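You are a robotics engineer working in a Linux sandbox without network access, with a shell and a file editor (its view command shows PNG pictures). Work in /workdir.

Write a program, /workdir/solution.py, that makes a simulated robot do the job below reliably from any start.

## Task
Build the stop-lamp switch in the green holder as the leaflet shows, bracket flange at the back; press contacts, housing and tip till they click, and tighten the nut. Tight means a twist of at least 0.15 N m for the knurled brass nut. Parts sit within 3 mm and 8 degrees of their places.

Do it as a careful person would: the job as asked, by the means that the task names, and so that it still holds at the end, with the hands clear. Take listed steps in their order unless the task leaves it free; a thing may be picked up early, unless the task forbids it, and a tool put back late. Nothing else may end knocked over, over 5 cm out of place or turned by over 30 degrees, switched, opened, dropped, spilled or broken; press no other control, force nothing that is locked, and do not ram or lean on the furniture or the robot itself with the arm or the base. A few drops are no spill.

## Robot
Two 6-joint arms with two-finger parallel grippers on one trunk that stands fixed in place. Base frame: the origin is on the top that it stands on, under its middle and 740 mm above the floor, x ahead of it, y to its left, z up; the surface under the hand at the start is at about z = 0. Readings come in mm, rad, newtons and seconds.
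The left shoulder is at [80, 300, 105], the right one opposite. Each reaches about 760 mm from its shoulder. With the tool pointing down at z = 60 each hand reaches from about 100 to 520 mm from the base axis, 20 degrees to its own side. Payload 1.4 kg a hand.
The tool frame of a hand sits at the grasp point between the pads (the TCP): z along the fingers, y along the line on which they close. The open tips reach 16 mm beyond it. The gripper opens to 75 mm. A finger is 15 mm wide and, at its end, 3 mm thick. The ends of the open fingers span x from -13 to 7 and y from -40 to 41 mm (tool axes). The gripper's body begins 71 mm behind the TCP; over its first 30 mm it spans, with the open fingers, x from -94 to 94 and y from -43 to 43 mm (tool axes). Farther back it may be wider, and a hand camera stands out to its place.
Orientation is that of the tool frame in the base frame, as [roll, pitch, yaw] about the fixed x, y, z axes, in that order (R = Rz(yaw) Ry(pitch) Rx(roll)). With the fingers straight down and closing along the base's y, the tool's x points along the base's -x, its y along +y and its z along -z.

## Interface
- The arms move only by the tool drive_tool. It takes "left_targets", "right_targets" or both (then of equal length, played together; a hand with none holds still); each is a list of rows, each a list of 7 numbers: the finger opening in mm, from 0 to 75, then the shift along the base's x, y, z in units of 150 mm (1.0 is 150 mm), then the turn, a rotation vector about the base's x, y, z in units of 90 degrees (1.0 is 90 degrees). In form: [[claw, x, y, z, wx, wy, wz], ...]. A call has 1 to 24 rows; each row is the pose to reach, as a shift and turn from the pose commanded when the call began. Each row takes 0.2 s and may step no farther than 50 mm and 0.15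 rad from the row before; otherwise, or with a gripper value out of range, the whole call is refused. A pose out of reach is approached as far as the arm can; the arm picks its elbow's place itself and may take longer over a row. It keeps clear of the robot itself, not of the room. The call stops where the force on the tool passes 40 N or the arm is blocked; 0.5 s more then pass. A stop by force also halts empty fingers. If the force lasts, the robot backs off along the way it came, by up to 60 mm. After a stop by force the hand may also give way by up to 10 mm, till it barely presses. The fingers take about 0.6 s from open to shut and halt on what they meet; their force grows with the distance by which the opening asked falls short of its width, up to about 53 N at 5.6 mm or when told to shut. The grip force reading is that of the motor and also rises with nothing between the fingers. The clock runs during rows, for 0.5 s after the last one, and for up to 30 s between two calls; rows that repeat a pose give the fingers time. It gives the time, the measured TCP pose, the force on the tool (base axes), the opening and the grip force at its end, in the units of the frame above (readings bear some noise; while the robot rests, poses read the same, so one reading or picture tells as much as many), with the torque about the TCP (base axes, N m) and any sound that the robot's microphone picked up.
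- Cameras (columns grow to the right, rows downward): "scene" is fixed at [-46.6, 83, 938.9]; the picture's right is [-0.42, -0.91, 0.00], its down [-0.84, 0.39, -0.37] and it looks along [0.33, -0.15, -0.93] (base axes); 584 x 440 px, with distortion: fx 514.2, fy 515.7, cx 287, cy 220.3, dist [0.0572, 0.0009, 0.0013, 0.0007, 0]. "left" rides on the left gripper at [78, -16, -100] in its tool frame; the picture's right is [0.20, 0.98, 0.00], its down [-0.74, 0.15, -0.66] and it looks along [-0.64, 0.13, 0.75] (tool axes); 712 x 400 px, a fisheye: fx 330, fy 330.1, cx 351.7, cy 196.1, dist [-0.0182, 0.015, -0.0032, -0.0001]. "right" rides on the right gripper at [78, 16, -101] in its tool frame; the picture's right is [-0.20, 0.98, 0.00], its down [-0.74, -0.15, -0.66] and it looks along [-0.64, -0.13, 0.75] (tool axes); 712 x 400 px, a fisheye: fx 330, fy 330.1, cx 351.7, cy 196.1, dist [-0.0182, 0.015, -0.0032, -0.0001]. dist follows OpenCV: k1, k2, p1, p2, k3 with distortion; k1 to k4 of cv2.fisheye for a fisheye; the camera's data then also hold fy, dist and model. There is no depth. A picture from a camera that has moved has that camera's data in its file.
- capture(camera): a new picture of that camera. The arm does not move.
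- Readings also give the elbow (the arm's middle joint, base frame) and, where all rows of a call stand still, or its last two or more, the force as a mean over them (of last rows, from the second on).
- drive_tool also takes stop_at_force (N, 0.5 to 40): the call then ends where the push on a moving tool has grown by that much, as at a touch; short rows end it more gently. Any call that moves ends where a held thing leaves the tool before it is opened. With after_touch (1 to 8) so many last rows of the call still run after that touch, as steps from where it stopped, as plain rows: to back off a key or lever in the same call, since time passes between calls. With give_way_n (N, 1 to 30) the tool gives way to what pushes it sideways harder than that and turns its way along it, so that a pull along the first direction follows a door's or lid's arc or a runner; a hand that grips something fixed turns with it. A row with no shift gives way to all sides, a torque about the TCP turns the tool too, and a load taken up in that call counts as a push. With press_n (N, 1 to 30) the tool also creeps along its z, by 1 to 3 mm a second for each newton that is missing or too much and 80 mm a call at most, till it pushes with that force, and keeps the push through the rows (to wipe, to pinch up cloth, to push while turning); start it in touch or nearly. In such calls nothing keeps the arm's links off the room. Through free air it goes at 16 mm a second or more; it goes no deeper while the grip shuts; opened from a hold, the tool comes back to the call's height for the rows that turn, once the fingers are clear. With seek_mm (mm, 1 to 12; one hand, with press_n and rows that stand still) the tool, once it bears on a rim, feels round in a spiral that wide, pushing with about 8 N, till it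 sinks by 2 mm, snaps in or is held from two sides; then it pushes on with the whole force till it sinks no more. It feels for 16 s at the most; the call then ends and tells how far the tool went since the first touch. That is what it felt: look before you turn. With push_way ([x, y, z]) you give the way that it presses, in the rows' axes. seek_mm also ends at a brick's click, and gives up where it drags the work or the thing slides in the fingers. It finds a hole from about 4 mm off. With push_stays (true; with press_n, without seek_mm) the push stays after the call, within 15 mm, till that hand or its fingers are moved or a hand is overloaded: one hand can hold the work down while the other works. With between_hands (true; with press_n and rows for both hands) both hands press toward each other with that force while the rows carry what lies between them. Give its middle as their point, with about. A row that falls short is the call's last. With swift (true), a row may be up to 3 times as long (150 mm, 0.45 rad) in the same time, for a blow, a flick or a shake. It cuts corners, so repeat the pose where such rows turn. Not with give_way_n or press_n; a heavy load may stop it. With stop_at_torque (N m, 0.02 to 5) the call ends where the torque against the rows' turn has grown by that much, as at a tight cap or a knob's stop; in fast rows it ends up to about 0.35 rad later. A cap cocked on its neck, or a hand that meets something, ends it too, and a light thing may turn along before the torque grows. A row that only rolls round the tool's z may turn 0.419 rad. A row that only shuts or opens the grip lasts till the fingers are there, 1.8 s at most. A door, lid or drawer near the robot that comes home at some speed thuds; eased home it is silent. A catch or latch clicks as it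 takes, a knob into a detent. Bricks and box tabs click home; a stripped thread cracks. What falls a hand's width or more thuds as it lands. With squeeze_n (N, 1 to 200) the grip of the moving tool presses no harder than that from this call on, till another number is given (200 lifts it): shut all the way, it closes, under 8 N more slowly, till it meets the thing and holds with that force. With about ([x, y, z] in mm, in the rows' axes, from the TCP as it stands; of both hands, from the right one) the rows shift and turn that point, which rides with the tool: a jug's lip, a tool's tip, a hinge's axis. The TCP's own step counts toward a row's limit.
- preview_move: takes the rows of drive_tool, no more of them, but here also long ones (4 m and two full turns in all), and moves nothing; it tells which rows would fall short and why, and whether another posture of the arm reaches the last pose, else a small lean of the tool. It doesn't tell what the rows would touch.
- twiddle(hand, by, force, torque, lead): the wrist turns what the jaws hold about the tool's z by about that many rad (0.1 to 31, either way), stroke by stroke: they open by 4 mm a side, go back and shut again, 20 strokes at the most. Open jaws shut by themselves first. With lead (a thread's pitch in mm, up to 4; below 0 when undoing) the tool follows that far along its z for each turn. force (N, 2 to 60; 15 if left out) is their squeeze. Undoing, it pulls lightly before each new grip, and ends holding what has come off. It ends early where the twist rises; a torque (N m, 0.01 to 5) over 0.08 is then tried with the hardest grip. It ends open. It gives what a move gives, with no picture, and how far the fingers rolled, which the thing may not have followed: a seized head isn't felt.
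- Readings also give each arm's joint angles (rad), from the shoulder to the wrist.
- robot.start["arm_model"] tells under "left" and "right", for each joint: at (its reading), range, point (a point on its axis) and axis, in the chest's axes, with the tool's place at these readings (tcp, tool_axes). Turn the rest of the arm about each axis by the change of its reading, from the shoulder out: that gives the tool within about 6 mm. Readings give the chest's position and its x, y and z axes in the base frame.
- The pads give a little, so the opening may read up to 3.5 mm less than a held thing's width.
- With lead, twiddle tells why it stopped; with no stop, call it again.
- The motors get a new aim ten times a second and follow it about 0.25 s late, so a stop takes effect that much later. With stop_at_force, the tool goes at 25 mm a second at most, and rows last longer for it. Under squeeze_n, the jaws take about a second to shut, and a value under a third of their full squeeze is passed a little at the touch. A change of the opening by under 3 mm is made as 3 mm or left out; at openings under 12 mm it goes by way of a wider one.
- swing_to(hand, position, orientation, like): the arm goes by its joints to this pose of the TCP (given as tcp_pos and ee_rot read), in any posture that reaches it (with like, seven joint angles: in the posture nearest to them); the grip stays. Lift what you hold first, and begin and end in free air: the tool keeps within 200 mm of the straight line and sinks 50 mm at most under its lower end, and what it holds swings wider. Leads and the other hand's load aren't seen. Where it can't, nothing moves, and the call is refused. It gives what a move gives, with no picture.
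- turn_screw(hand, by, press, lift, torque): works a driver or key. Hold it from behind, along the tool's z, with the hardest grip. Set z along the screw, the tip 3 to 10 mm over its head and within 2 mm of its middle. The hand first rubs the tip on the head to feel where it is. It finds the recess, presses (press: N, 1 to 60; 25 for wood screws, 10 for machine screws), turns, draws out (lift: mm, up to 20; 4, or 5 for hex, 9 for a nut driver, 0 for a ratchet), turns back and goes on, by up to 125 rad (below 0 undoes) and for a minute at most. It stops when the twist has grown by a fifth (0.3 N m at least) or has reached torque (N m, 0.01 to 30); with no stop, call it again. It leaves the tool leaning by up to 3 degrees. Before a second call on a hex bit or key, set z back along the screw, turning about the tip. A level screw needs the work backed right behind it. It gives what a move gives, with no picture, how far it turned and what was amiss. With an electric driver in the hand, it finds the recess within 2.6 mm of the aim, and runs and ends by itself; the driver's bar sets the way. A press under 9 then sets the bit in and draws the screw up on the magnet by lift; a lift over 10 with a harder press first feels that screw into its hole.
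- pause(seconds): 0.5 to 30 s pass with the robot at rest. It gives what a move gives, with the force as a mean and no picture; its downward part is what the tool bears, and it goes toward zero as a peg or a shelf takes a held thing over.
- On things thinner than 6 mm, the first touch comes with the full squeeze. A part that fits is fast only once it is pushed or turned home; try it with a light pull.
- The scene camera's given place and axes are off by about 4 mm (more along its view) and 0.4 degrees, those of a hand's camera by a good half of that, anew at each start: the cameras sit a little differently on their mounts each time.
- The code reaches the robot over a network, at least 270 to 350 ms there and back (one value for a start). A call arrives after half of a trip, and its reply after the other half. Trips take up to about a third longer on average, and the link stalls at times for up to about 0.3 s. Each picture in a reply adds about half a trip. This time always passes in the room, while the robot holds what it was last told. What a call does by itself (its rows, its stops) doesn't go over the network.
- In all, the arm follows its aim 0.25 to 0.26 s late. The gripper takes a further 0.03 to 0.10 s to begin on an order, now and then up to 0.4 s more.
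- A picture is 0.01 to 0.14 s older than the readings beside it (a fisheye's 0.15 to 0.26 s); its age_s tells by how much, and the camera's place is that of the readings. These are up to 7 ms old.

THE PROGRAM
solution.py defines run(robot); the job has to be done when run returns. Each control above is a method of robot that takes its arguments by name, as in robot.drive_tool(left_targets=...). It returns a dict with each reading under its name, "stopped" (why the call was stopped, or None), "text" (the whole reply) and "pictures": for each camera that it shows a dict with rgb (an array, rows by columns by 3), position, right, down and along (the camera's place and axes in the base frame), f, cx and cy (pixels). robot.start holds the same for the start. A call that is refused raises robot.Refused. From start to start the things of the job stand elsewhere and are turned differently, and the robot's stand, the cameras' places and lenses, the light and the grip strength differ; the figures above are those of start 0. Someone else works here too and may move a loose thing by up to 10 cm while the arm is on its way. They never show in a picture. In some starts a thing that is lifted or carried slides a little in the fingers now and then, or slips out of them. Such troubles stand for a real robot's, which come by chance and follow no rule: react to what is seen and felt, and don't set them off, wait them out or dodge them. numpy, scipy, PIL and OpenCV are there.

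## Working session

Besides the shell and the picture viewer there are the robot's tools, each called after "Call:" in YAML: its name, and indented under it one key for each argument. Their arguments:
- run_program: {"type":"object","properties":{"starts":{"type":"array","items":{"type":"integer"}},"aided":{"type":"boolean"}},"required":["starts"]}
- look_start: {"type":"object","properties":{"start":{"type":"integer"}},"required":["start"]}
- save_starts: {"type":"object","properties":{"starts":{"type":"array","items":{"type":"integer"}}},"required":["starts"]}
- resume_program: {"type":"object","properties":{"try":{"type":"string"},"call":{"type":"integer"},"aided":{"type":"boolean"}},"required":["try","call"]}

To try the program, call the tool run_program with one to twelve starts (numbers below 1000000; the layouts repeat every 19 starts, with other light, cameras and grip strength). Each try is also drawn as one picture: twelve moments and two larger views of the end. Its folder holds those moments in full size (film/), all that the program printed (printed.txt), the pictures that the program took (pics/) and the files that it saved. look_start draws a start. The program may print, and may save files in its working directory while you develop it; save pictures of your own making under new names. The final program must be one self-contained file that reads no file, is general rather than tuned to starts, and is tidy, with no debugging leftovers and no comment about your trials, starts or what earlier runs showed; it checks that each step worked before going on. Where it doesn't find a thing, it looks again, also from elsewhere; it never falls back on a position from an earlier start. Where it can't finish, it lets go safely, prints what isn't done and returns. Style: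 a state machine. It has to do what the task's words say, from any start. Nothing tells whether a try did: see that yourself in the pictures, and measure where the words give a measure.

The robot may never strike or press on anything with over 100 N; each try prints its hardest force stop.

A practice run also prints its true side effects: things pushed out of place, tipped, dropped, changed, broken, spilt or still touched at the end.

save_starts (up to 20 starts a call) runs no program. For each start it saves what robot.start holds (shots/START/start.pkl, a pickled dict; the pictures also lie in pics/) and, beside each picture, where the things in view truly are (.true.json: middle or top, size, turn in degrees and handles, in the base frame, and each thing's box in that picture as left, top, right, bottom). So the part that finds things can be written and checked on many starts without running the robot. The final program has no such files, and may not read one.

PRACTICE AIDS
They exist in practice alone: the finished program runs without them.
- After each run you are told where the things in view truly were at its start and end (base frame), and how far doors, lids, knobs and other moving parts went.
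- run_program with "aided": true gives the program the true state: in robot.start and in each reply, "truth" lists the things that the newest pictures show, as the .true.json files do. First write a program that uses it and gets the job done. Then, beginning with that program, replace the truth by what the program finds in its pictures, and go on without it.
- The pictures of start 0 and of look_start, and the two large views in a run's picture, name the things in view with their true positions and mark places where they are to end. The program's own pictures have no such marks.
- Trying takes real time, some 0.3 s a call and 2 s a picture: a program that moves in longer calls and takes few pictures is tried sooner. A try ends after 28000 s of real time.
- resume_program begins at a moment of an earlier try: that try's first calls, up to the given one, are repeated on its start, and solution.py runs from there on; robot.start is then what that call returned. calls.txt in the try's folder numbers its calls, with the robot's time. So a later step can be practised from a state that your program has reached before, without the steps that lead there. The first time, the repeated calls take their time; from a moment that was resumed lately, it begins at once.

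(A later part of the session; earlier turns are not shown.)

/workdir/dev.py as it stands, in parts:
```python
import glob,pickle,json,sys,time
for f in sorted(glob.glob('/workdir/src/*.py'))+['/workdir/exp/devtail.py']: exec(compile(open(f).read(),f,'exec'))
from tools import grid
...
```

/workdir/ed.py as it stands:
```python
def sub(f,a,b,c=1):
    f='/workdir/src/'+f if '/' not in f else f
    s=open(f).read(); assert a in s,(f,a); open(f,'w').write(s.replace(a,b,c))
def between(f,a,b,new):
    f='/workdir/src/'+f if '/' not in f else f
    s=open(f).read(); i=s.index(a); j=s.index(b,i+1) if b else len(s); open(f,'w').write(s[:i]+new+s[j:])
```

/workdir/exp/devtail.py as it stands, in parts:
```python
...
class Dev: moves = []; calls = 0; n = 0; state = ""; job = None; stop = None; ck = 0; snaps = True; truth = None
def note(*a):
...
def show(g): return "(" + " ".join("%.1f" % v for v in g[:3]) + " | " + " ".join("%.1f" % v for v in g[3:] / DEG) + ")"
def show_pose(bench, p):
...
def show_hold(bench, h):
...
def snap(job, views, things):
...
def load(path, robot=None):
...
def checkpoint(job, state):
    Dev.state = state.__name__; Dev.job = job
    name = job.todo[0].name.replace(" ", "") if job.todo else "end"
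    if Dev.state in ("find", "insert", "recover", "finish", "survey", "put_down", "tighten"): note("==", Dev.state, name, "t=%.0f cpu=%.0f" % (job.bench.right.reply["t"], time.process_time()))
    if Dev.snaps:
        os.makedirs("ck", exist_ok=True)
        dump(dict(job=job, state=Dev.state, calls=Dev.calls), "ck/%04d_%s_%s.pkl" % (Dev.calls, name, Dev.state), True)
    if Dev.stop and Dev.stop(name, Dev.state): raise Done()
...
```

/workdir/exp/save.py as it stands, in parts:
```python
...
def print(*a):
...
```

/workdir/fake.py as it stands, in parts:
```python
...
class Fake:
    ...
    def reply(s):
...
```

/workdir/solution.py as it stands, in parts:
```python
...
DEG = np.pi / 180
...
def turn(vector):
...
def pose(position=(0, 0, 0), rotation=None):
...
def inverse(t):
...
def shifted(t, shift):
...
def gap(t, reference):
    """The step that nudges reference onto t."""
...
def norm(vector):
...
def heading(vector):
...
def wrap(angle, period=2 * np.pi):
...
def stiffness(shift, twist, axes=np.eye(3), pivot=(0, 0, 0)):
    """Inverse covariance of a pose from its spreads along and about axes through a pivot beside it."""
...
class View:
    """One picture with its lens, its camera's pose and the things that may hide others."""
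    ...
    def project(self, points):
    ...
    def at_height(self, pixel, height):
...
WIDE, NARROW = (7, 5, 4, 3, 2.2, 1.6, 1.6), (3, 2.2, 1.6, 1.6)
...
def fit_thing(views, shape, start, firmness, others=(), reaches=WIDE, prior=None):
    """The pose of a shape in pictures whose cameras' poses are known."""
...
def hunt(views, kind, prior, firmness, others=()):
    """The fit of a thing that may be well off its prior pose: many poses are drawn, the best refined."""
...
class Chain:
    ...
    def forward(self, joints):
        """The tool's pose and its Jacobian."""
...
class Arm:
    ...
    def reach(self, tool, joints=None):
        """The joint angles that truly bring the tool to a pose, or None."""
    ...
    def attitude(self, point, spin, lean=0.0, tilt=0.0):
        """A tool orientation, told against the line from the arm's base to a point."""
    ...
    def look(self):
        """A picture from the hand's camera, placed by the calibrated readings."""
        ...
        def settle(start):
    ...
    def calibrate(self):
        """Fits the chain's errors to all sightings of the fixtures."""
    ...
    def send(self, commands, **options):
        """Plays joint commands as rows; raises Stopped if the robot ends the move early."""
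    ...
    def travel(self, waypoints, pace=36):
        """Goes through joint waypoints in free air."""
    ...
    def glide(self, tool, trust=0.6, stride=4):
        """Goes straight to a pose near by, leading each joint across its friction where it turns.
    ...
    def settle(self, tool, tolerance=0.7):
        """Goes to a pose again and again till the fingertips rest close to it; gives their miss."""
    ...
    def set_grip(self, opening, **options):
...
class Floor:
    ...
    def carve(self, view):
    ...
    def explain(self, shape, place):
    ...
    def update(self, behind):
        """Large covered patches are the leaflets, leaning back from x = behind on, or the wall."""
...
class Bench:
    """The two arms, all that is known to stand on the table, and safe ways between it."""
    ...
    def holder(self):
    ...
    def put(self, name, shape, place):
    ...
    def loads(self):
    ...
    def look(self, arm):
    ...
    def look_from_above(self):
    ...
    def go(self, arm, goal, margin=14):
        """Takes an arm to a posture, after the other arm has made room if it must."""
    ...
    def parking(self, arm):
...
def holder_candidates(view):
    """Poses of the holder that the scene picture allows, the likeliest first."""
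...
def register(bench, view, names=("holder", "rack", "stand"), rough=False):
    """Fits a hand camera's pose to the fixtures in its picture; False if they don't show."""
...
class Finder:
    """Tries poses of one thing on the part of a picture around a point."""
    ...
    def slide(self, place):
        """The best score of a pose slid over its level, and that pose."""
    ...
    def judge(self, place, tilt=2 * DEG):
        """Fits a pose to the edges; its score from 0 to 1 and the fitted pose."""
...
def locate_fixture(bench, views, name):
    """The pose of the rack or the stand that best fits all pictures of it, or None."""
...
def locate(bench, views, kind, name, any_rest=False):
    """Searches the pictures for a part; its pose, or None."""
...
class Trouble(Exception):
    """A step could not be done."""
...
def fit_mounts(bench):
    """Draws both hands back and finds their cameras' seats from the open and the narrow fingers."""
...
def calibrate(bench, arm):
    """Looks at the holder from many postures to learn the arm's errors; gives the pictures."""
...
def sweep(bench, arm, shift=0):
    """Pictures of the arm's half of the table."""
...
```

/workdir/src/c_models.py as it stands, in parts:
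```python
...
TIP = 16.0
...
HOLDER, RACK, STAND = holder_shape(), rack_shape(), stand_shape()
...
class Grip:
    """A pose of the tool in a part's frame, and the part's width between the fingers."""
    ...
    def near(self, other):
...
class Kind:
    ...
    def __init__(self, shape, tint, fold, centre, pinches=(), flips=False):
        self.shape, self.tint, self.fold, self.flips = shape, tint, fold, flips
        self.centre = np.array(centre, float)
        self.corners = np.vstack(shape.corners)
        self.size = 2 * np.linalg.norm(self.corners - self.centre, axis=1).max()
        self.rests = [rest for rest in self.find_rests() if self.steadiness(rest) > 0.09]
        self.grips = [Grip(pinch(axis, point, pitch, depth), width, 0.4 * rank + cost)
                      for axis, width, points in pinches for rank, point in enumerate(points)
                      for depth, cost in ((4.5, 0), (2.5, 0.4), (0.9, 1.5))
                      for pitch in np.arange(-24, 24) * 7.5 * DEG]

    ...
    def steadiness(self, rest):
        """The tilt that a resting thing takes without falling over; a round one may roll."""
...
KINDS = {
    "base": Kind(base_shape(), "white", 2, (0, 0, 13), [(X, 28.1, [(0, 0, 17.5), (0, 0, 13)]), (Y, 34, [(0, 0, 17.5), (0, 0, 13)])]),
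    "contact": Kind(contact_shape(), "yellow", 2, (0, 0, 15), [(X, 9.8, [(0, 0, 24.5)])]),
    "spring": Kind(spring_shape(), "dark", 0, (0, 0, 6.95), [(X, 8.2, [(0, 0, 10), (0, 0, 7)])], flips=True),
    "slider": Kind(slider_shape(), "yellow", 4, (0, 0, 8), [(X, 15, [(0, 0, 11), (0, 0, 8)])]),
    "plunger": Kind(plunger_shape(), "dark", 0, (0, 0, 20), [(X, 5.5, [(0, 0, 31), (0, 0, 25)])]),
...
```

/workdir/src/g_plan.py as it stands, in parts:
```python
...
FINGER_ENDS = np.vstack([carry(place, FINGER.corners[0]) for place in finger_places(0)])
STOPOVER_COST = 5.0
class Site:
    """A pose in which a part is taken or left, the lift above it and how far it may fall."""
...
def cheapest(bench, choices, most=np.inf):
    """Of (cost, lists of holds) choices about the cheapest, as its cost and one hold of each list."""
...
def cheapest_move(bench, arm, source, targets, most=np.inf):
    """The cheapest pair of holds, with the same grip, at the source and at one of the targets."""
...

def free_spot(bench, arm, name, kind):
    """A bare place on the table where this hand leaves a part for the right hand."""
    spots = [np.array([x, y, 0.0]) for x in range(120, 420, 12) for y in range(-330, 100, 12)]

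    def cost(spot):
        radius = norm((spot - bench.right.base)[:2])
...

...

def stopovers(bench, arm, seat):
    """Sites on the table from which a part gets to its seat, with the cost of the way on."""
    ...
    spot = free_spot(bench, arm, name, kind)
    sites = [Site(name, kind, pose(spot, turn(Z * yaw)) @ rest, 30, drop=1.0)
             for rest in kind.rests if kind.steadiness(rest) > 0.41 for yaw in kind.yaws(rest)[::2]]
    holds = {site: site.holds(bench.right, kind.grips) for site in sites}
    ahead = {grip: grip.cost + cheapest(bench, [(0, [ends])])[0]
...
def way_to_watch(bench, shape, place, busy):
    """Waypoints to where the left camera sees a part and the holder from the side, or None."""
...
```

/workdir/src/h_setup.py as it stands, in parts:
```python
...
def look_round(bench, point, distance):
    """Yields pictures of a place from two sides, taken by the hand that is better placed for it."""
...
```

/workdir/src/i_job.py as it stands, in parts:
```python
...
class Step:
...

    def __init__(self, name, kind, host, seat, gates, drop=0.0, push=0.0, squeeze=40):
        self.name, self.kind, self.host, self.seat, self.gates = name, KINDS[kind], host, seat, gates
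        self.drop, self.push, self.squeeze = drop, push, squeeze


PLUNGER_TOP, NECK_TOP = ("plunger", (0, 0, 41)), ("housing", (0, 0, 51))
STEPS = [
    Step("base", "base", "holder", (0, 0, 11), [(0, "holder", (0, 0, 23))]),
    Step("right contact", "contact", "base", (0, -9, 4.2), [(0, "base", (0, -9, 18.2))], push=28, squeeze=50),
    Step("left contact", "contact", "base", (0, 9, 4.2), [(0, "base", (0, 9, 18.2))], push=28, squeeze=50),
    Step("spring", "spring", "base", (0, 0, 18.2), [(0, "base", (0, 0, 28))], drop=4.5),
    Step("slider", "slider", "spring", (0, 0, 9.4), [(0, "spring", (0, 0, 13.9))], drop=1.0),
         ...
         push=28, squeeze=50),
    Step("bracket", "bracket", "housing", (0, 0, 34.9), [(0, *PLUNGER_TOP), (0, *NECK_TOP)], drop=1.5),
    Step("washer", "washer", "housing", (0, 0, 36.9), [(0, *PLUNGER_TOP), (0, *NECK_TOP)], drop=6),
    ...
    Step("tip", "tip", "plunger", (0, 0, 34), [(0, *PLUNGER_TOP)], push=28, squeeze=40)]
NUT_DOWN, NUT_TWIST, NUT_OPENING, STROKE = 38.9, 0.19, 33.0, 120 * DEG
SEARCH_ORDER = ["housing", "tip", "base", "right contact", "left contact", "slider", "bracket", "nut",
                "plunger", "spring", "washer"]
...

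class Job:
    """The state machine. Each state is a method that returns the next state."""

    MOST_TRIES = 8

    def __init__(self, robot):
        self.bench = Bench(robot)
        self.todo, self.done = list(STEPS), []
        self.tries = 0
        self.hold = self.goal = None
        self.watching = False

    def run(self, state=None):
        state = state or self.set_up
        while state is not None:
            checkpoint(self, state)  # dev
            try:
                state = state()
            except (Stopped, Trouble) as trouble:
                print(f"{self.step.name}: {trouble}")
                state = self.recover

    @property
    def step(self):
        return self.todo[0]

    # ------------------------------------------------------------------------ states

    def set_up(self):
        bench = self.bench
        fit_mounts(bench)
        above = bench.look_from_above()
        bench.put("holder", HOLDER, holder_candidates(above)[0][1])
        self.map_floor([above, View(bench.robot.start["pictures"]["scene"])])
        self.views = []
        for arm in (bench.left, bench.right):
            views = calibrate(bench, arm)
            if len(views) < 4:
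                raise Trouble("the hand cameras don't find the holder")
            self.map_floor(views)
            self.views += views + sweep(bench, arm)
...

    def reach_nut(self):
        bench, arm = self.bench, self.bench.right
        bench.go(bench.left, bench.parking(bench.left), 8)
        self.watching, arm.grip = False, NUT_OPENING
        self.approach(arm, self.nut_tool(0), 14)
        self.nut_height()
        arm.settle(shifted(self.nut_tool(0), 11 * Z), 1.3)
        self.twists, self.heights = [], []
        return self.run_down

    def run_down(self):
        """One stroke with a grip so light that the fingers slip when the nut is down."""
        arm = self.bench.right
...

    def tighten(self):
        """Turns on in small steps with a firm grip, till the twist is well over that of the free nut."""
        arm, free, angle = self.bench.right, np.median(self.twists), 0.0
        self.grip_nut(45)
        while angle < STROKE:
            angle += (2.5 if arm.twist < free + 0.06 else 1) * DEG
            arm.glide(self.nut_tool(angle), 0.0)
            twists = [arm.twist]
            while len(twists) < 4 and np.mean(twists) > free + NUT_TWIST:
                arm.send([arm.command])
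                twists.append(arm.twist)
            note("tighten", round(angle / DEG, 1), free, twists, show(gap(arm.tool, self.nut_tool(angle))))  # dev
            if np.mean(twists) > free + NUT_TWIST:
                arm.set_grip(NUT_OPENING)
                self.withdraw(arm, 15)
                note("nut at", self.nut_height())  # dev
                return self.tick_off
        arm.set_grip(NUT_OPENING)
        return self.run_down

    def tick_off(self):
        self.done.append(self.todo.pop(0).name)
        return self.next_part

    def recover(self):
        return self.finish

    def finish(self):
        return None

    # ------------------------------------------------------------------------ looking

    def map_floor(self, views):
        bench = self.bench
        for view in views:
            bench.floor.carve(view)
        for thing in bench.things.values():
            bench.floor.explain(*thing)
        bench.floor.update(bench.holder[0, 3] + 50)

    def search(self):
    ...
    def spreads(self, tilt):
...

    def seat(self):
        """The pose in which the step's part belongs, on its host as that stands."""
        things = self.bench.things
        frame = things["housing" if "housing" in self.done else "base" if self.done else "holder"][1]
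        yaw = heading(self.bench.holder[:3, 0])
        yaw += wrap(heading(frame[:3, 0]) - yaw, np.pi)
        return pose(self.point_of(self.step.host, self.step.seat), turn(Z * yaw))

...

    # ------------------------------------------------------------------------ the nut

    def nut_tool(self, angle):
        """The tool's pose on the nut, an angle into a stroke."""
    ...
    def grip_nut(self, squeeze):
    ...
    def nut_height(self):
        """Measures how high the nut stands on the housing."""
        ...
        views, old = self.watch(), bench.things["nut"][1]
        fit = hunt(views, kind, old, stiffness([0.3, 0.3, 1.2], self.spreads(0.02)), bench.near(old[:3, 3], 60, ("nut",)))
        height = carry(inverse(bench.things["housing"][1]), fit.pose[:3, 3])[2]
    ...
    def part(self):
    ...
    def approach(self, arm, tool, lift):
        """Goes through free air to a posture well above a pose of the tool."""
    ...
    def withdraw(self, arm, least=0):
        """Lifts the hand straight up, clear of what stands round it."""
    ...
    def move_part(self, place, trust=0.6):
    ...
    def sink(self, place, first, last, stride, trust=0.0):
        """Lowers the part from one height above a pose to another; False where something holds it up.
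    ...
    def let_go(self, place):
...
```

```bash
cd /workdir && cat > p.py <<'E'
from ed import *
sub('c_models.py','self.steadiness(rest) > 0.09]','self.steadiness(rest) > 0.05]')
sub('i_job.py','''    def __init__(self, name, kind, host, seat, gates, drop=0.0, push=0.0, squeeze=40):
        self.name, self.kind, self.host, self.seat, self.gates = name, KINDS[kind], host, seat, gates
        self.drop, self.push, self.squeeze = drop, push, squeeze
''','''    def __init__(self, name, kind, host, seat, gates, drop=0.0, push=0.0, squeeze=40, yaw=0.0):
        self.name, self.kind, self.host, self.seat, self.gates = name, KINDS[kind], host, seat, gates
        self.drop, self.push, self.squeeze, self.yaw = drop, push, squeeze, yaw
''')
sub('i_job.py','''(0, *NECK_TOP)], drop=1.5),''','''(0, *NECK_TOP)], drop=1.5,
         yaw=2.5 * DEG),''')
sub('i_job.py','turn(Z * yaw))\n\n    def point_of','turn(Z * (yaw + step.yaw)))\n\n    def point_of')
sub('i_job.py','''    def seat(self):
        """The pose in which the step's part belongs, on its host as that stands."""
        things = self.bench.things
''','''    def seat(self, step=None):
        """The pose in which a step's part belongs, on its host as that stands."""
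        things, step = self.bench.things, step or self.step
''')
sub('i_job.py','self.point_of(self.step.host, self.step.seat)','self.point_of(step.host, step.seat)')
sub('i_job.py','NUT_DOWN, NUT_TWIST, NUT_OPENING, STROKE = 38.9, 0.19,','NUT_DOWN, NUT_TWIST, NUT_OPENING, STROKE = 38.9, 0.2,')
between('i_job.py','class Job:','    def reach_nut','''class Job:
    """The state machine. Each state is a method that returns the next state."""

    MOST_TRIES = 12

    def __init__(self, robot):
        self.bench = Bench(robot)
        self.todo, self.done = list(STEPS), []
        self.tries = self.jams = 0
        self.hold = self.goal = None
        self.last_seen, self.views, self.twists, self.heights = {}, [], [], []
        self.surveyed = self.watching = self.threaded = self.pressed = False

    def run(self, state=None):
        state = state or self.set_up
        while state is not None:
            checkpoint(self, state)  # dev
            try:
                state = state()
            except (Stopped, Trouble, self.bench.robot.Refused) as trouble:
                print(f"{self.step.name if self.todo else 'end'}: {trouble}")
                note("TROUBLE", Dev.state, trouble)  # dev
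                self.tries += 1
                state = None if state == self.finish else self.recover if self.tries < self.MOST_TRIES else self.finish
        print("Not done: " + ", ".join(step.name for step in self.todo) if self.todo else "The switch is built.")

    @property
    def step(self):
        return self.todo[0]

    # ------------------------------------------------------------------------ states

    def set_up(self):
        """Finds the cameras' seats, the holder and the arms' errors, and looks over the table."""
        bench = self.bench
        if not self.tries:
            fit_mounts(bench)
        above = bench.look_from_above()
        places = holder_candidates(above)
        if not places:
            raise Trouble("the holder doesn't show")
        bench.put("holder", HOLDER, places[self.tries // 2 % len(places)][1])
        self.map_floor([above, View(bench.robot.start["pictures"]["scene"])])
        self.views = []
        for arm in (bench.left, bench.right):
            arm.sightings = []
            views = calibrate(bench, arm)
            if len(views) < 4:
                raise Trouble("the hand cameras don't find the holder")
            self.map_floor(views)
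            self.views += views + list(sweep(bench, arm))
            if arm is bench.left:
                bench.go(arm, bench.parking(arm))
        return self.survey

    def survey(self):
        """Finds the fixtures and the parts in the pictures taken so far."""
        bench, views = self.bench, self.views
        self.map_floor(views)
        for name in ("rack", "stand"):
            place = locate_fixture(bench, views, name)
            if place is not None:
                bench.put(name, KINDS[name].shape, place)
        for view in views:
            if not view.registered and not register(bench, view):
                view.pose = view.arm.true.forward(view.joints)[0] @ view.arm.mount
        for step in sorted(STEPS, key=lambda step: SEARCH_ORDER.index(step.name)):
            for score, place in locate(bench, views, step.kind, step.name, step.kind.rests[:1])[:1]:
                if score > 0.62:
                    bench.put(step.name, step.kind.shape, place)
                elif score > 0.3:
                    self.last_seen[step.name] = carry(place, step.kind.centre)
        self.map_floor([])
        self.views, bench.ceiling, self.surveyed = [], 45, True
        return self.next_part

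    def next_part(self):
        self.tries = self.jams = 0
        self.hold = self.goal = None
        self.threaded, self.bench.shunned = False, []
        return self.find if self.todo else self.finish

    def find(self):
        """Makes sure that the step's part has a known pose."""
        bench, step = self.bench, self.step
        if step.name not in bench.things:
            place = search(bench, step.kind, step.name, self.last_seen.get(step.name))
            if place is None:
                self.tries += self.MOST_TRIES // 2
                raise Trouble("it is nowhere to be seen")
            bench.put(step.name, step.kind.shape, place)
            bench.floor.explain(step.kind.shape, place)
            self.map_floor([])
        return self.plan

    def plan(self):
        """Chooses the hand, the grip and whether the part has to be put down on the way."""
        bench, step = self.bench, self.step
        place, seat = bench.things[step.name][1], self.seat_site()
        lift = max(26, seat.lift) if norm((place - seat.place)[:2, 3]) < 15 else 26
        source = Site(step.name, step.kind, place, lift, taking=True)
        cost, holds = cheapest_move(bench, bench.right, source, [seat])
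        for arm in (bench.right, bench.left):
            if cost > STOPOVER_COST + 3:
                other = cheapest_move(bench, arm, source, stopovers(bench, arm, seat), cost)
                cost, holds = min((cost, holds), other, key=lambda move: move[0])
        if holds is None:
            self.hold = None
            raise Trouble("no grip fits")
        self.hold, self.goal = holds
        note("plan", round(cost, 2), *[show_hold(bench, hold) for hold in holds])  # dev
        return self.take

    def take(self):
        """Closes in on the part with a new look at each height, grips it and lifts it."""
        bench, step, hold, arm = self.bench, self.step, self.hold, self.hold.arm
        arm.grip = hold.opening
        self.approach(arm, hold.tool, hold.site.lift)
        corners = carry(hold.place, step.kind.corners)[:, 2]
        hover = 1.2 * (np.ptp(corners) < 3)
        for lift in (corners.max() + 5 - carry(hold.tool, FINGER_ENDS)[:, 2].min(), hover + 1, hover):
            place = self.sight(arm)
            tool = place @ hold.twin @ hold.grip.pose
            if norm(gap(tool, hold.tool) * [1, 1, 1, 25, 25, 25]) > 6:
                self.withdraw(arm)
                self.tries += 1
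                return self.plan if self.tries < self.MOST_TRIES else self.finish
            miss = arm.settle(shifted(tool, lift * Z), 1.6 if lift > hover else 0.7)
            note("take", round(lift, 1), show(gap(shifted(tool, lift * Z), arm.tool)))  # dev
        if miss > 1.5:
            arm.settle(shifted(tool, (hover + 4) * Z))
            if arm.settle(shifted(tool, hover * Z)) > 1.7:
                raise Trouble("the fingers can't get down beside it")
        if hover:
            arm.glide(shifted(tool, -1.2 * Z), 0.0)
            note("touch", show(gap(tool, arm.tool)), arm.force)  # dev
        arm.set_grip(0, squeeze_n=step.squeeze)
        note("shut", arm.opening, hold.grip.width, arm.reply[arm.side + "_gripper_force"])  # dev
        if not -3.6 < arm.opening - hold.grip.width < 1.5:
            raise Trouble("the fingers didn't close on it as planned")
        seat = inverse(arm.tool) @ place @ hold.twin
        aside = carry(seat, carry(hold.grip.pose, 12 * Z))[1]
        bench.held[arm.side] = (step.kind.shape, shifted(seat, -aside * Y))
        self.forget_part()
        arm.glide(shifted(arm.tool, hold.site.lift * Z))
        self.weigh(arm, [bench.look(arm)])
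        return self.carry

    def carry(self):
        """Keeps to the plan if the hand has about the grip that was planned; else plans anew."""
        bench, arm = self.bench, self.hold.arm
        grip = self.grip()
        if self.goal is None or not grip.near(self.goal.grip):
            seat = self.seat_site()
            sites = [] if self.goal is None else [seat if self.goal.site.final else self.goal.site]
            self.goal = cheapest_end(bench, arm, grip, sites) or cheapest_end(bench, arm, grip, stopovers(bench, arm, seat))
            if self.goal is None:
                return self.let_fall
        self.hold = self.goal
        note("carry", show_hold(bench, self.hold))  # dev
        return self.align if self.hold.site.final else self.put_down

    def put_down(self):
        """Sets the part on the table, to be taken anew."""
        bench, hold, arm = self.bench, self.hold, self.hold.arm
        self.approach(arm, hold.tool, hold.site.lift)
        self.weigh(arm, [bench.look(arm)])
        self.move_part(shifted(hold.place, 6 * Z))
        self.sink(hold.place, 4, hold.drop or -3, 1.2, 0.3)
        self.let_go(hold.place)
        self.tries += 0.5
        return self.find if self.tries < self.MOST_TRIES else self.finish

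    def let_fall(self):
        """Lets a part that can't be set down slide from the fingers just over the table."""
        bench, step, arm = self.bench, self.step, self.hold.arm
        spot = free_spot(bench, arm, step.name, step.kind)
        tool = pose(spot, arm.attitude(spot, 0, 15 * DEG))
        points = np.vstack([FINGER_ENDS, carry(bench.held[arm.side][1], step.kind.corners)])
        tool = shifted(tool, (2 - carry(tool, points)[:, 2].min()) * Z)
        self.approach(arm, tool, 30)
        arm.glide(shifted(tool, 6 * Z), 0.9)
        arm.glide(tool)
        arm.set_grip(arm.opening + 14)
        self.forget_part(carry(tool, TIP * Z))
        del bench.held[arm.side]
        self.withdraw(arm, 15)
        self.tries += 1
        return self.find if self.tries < self.MOST_TRIES else self.finish

    def align(self):
        """Brings the part over its seat and the left camera beside it, and measures the grip."""
        bench, step, hold = self.bench, self.step, self.hold
        self.approach(bench.right, hold.tool, hold.site.lift)
        busy = [bench.right.reach(shifted(hold.tool, lift * Z)) for lift in (hold.site.lift, 0)] + [bench.right.joints]
        path = way_to_watch(bench, step.kind.shape, shifted(hold.place, hold.site.lift * Z), busy)
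        self.watching = path is not None
        if path:
            bench.left.travel(path)
        self.observe()
        if not self.grip().near(hold.grip):
            self.tries += 0.5
            return self.carry if self.tries < self.MOST_TRIES else self.finish
        self.move_part(shifted(self.gates()[0][1], 9 * Z), 0.9)
        return self.insert

    def insert(self):
        """Leads the part through its gates, with a new look and a new try where it stalls."""
        step, hold = self.step, self.hold
        index, stalls, hold.arm.sounds = 0, 0, ""
        while index < len(step.gates):
            rise, place = self.gates()[index]
            if self.rise() > rise + 2 or stalls:
                if self.rise() > rise + 6.5 and index:
                    self.sink(place, self.rise() - rise - 2.5, 4, 2.5)
                self.move_part(shifted(place, 4 * Z))
                self.observe()
                rise, place = self.gates()[index]
            if self.sink(place, min(3, self.rise() - rise - 1), -min(4.5, rise - hold.drop), 1.1, 0.35):
                index, stalls = index + 1, 0
            else:
                stalls += 1
                note("stall", index, round(self.rise() - rise, 1))  # dev
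                if stalls > 4:
                    raise Trouble("it jams at the entry")
        self.sink(self.seat() @ hold.twin, self.rise() - 2, hold.drop or -2.5, 1.8)
        note("sunk to", show(gap(self.part(), self.seat() @ hold.twin)))  # dev
        if self.rise() > hold.drop + (5.5 if step.push else 2.2):
            raise Trouble("it stops short of its seat")
        return self.press if step.push else self.release

    def press(self):
        """Pushes harder and harder till the part clicks."""
        step, arm = self.step, self.bench.right
        rest = arm.command
        for force in np.arange(4, step.push + 1, 4):
            if "snap" in arm.sounds:
                break
            command = rest + arm.load(-force * Z)
            arm.send([(arm.command + command) / 2, command, command, command])
            note("press", force, arm.force, show(gap(self.part(), self.seat() @ self.hold.twin)))  # dev
        self.pressed = "snap" in arm.sounds
        arm.send([rest + share * (arm.command - rest) for share in (0.75, 0.5, 0.25, 0, 0)])
        return self.release

    def release(self):
        self.let_go(self.seat())
        return self.check

    def check(self):
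        """Looks whether the part sits in its place; one that doesn't is taken again."""
        step = self.step
        if not self.in_place(step, self.watch(), sure=bool(step.push) and self.pressed):
            raise Trouble("it doesn't sit in its place")
        if step.push and not self.pressed and self.bench.things[step.name][1][2, 3] > self.seat()[2, 3] + 0.7:
            raise Trouble("it didn't click")
        return self.reach_nut if step.name == "nut" else self.tick_off

''')
between('i_job.py','    def reach_nut','    def run_down','''    def reach_nut(self):
        """Sets the open fingers round the nut."""
        bench, arm = self.bench, self.bench.right
        self.threaded, self.watching, arm.grip = True, False, NUT_OPENING
        bench.go(bench.left, bench.parking(bench.left), 8)
        self.approach(arm, self.nut_tool(0), 14)
        self.nut_height()
        arm.settle(shifted(self.nut_tool(0), 11 * Z), 1.3)
        self.twists, self.heights = [], []
        return self.run_down

''')
between('i_job.py','    def tighten','    # ------------------------------------------------------------------------ the nut','''    def tighten(self):
        """Turns on in small steps with a firm grip, till the twist stays well over that of the free nut."""
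        arm, free = self.bench.right, np.median(self.twists)
        self.grip_nut(50)
        for angle in np.arange(2, 110, 2) * DEG:
            arm.glide(self.nut_tool(angle), 0.0)
            twists = [arm.twist - free]
            while twists[0] > 1.3 * NUT_TWIST and len(twists) < 5:
                arm.send([arm.command] * 2)
                twists.append(arm.twist - free)
            note("tighten", round(angle / DEG), free, np.array(twists), show(gap(arm.tool, self.nut_tool(angle))))  # dev
            if len(twists) > 2 and np.mean(twists[2:]) > NUT_TWIST:
                arm.set_grip(NUT_OPENING)
                self.withdraw(arm, 15)
                print(f"nut: tightened with {np.mean(twists[2:]):.2f} N m")
                if self.nut_height() > NUT_DOWN + 1:
                    raise Trouble("it is tight but not down")
                return self.tick_off
        arm.set_grip(NUT_OPENING)
        return self.run_down

    def tick_off(self):
        self.done.append(self.todo.pop(0).name)
        return self.next_part

    def recover(self):
        """Gets the hands clear and goes on from what is then known."""
        bench = self.bench
        if not self.surveyed:
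            for arm in (bench.right, bench.left):
                arm.travel([bench.parking(arm)])
            return self.set_up
        arm = self.hold.arm if self.hold else bench.right
        if self.hold and not self.threaded:
            bench.shunned.append(self.hold.tool)
        if arm.side in bench.held and self.gripping(arm):
            self.withdraw(arm)
            self.jams += 1
            if self.jams % 3 == 0:
                self.goal = None
            return self.carry
        if arm.side in bench.held:
            self.forget_part(carry(self.part(), self.step.kind.centre))
            del bench.held[arm.side]
        arm.set_grip(max(arm.grip, arm.opening + 5, self.hold.opening if self.hold else 0))
        self.withdraw(arm)
        if self.threaded:
            return self.reach_nut
        self.forget_part()
        return self.audit

    def audit(self):
        """Looks at the holder; loose parts that have left their places go back on the list."""
        bench = self.bench
        views = list(look_round(bench, carry(bench.holder, 35 * Z), 190))
        self.watching = False
        while self.done and views:
            step = STEPS[len(self.done) - 1]
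            if step.push or step.name == "nut" or self.in_place(step, views):
                break
            self.todo.insert(0, step)
            self.done.pop()
            self.forget_part()
        return self.find

    def finish(self):
        """Lets go of what a hand still holds and takes both hands away."""
        bench = self.bench
        if self.hold and self.hold.arm.side in bench.held:
            self.withdraw(self.hold.arm)
            self.let_fall()
        for arm in (bench.left, bench.right):
            if "holder" in bench.things:
                self.withdraw(arm)
                bench.go(arm, bench.parking(arm))
        return None

    # ------------------------------------------------------------------------ looking

    def map_floor(self, views):
        bench = self.bench
        for view in views:
            bench.floor.carve(view)
        for thing in bench.things.values():
            bench.floor.explain(*thing)
        bench.floor.update(bench.holder[0, 3] + 50)

    def forget_part(self, point=None):
        """Drops the known pose of the step's part, but keeps in mind where to look for it."""
        step = self.step
        if step.name in self.bench.things:
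            self.last_seen[step.name] = carry(self.bench.things.pop(step.name)[1], step.kind.centre)
        if point is not None:
            self.last_seen[step.name] = point

    def sight(self, arm):
        """The pose of the step's part in a new picture; it has to lie about where it lay."""
        bench, step = self.bench, self.step
        view, old = bench.look(arm), bench.things[step.name][1]
        register(bench, view)
        finder = Finder(bench, view, step.kind, step.name, carry(old, step.kind.centre), 5)
        score, place = finder.judge(finder.slide(old)[1])
        middle = carry(place, step.kind.centre)
        place = shifted(place, view.at_height(view.project(middle), carry(old, step.kind.centre)[2]) - middle)
        note("sight", round(score, 2), show(gap(place, old)))  # dev
        snap(self, [view], [(step.kind.shape, place)])  # dev
        if score < (0.28 if norm(gap(place, old)[:3]) < 1.5 else 0.45):
            raise Trouble("it isn't where it was")
        bench.put(step.name, step.kind.shape, place)
        return place

    def gripping(self, arm):
        return arm.opening > max(1.0, 0.3 * self.hold.grip.width)

    def grip(self):
        """The grip that the hand has, as last measured."""
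        return Grip(inverse(self.bench.held[self.hold.arm.side][1]), self.hold.grip.width)

    def weigh(self, arm, views):
        """Measures how the part sits in the fingers."""
        bench, step = self.bench, self.step
        if not self.gripping(arm):
            raise Trouble("it has left the fingers")
        tool, place = arm.tool, arm.tool @ bench.held[arm.side][1]
        pivot, others = carry(tool, (TIP - 3) * Z) - place[:3, 3], bench.near(place[:3, 3], 150)
        fits = []
        for slack in (0.7 * len(views), 3, 5):
            firmness = stiffness([slack, 0.6, slack], [0.04, 0.05 * slack, 0.03], tool[:3, :3], pivot)
            fits.append(hunt(views, step.kind, place, firmness, others))
            fit = fits[-1]; note("weigh", len(views), round(fit.agreement, 2), round(fit.colour, 2), fit.count, show(gap(inverse(tool) @ fit.pose, inverse(tool) @ place)), arm.opening)  # dev
            if fits[-1].agreement > 0.55:
                break
        fit = max(fits, key=lambda fit: fit.agreement - 0.05 * fits.index(fit))
        snap(self, views, [(step.kind.shape, fit.pose)])  # dev
        if fit.agreement > 0.3:
            bench.held[arm.side] = (step.kind.shape, inverse(tool) @ fit.pose)

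    def watch(self):
        """Pictures of the holder from the right hand and, if it is there, from the left."""
        bench, views = self.bench, []
        for arm in (bench.right, bench.left)[:1 + self.watching]:
            view = bench.look(arm)
            if register(bench, view, ("holder",)) or arm is bench.right:
                views.append(view)
        return views

    def observe(self):
        """Measures the held part and the parts that it has to meet."""
        bench, step = self.bench, self.step
        views = self.watch()
        for name in sorted({step.host} | {gate[1] for gate in step.gates}):
            if name != "holder":
                shape, place = bench.things[name]
                others = bench.near(place[:3, 3], 90, (name,)) + bench.loads()
                fit = fit_thing(views, shape, place, stiffness([0.4, 0.4, 0.2], 0.01), others, NARROW)
                note("host", name, round(fit.agreement, 2), fit.count, show(gap(fit.pose, place)))  # dev
                bench.put(name, shape, fit.pose)
        self.weigh(bench.right, views)

    def in_place(self, step, views, sure=False):
        """Measures a part at its seat; whether it sits there."""
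        bench, seat = self.bench, self.seat(step)
        firmness = stiffness([1, 1, 2.5], [0.05, 0.05, 0.05 if step.kind.fold else 0.002])
        fit = hunt(views, step.kind, seat, firmness, bench.near(seat[:3, 3], 60, (step.name,)))
        note("check", step.name, round(fit.agreement, 2), round(fit.colour, 2), fit.count, show(gap(fit.pose, seat)), show_pose(bench, fit.pose))  # dev
        snap(self, views, [(step.kind.shape, fit.pose)])  # dev
        off = np.abs(gap(fit.pose, seat))
        sits = fit.agreement > 0.35 and fit.colour > 0.3 and norm(off[:2]) < 2.5 and off[2] < 2 and off[3:].max() < 9 * DEG
        bench.put(step.name, step.kind.shape, fit.pose if sits or not sure else seat)
        return sits or sure

    # ------------------------------------------------------------------------ where the part belongs

    def seat(self, step=None):
        """The pose in which a step's part belongs, on its host as that stands."""
        things, step = self.bench.things, step or self.step
        frame = things["housing" if "housing" in self.done else "base" if self.done else "holder"][1]
        yaw = heading(self.bench.holder[:3, 0])
        yaw += wrap(heading(frame[:3, 0]) - yaw, np.pi)
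        return pose(self.point_of(step.host, step.seat), turn(Z * (yaw + step.yaw)))

    def point_of(self, name, point):
        return carry(self.bench.things[name][1], point)

    def gates(self):
        """For each gate, how far above the seat the part meets it, and the part's pose there."""
        seat, result = self.seat(), []
        for height, name, point in self.step.gates:
            place = pose(self.point_of(name, point) - height * Z, seat[:3, :3])
            result.append((place[2, 3] - seat[2, 3], place @ self.hold.twin))
        return result

    def seat_site(self):
        step, seat = self.step, self.seat()
        rise = self.point_of(*step.gates[0][1:])[2] - seat[2, 3]
        return Site(step.name, step.kind, seat, rise + 9, step.drop, final=True, lean_cost=3 if step.push else 1.5)

''')
sub('i_job.py','stiffness([0.3, 0.3, 1.2], self.spreads(0.02))','stiffness([0.3, 0.3, 1.2], [0.02, 0.02, 0.002])')
sub('g_plan.py','''def free_spot(''','''def cheapest_end(bench, arm, grip, targets):
    """The cheapest hold at one of the targets with a grip that the hand already has, or None."""
    holds = cheapest(bench, [(site.onward, [ends]) for site in targets
                             for ends in site.holds(arm, [grip]).values()])[1]
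    return holds and holds[0]


def free_spot(''')
sub('/workdir/exp/devtail.py','''    if Dev.state in ("find", "insert", "recover", "finish", "survey", "put_down", "tighten"):''','''    if Dev.state in ("find", "insert", "recover", "finish", "survey", "put_down", "tighten", "audit", "let_fall"):''')
sub('/workdir/exp/devtail.py','''    if Dev.snaps:
        os.makedirs("ck"''','''    if Dev.snaps and Dev.state not in ("run_down", "tick_off", "next_part", "release"):
        os.makedirs("ck"''')
E
python3 p.py; echo "" > exp/cfg.py; ./build.sh exp/devtail.py; python3 -m pyflakes solution.py 2>/dev/null | head; du -sh runs; df -h /workdir | tail -1
```

```text
2.2G	runs
/dev/vda        252G  3.8G   78G   5% /
```

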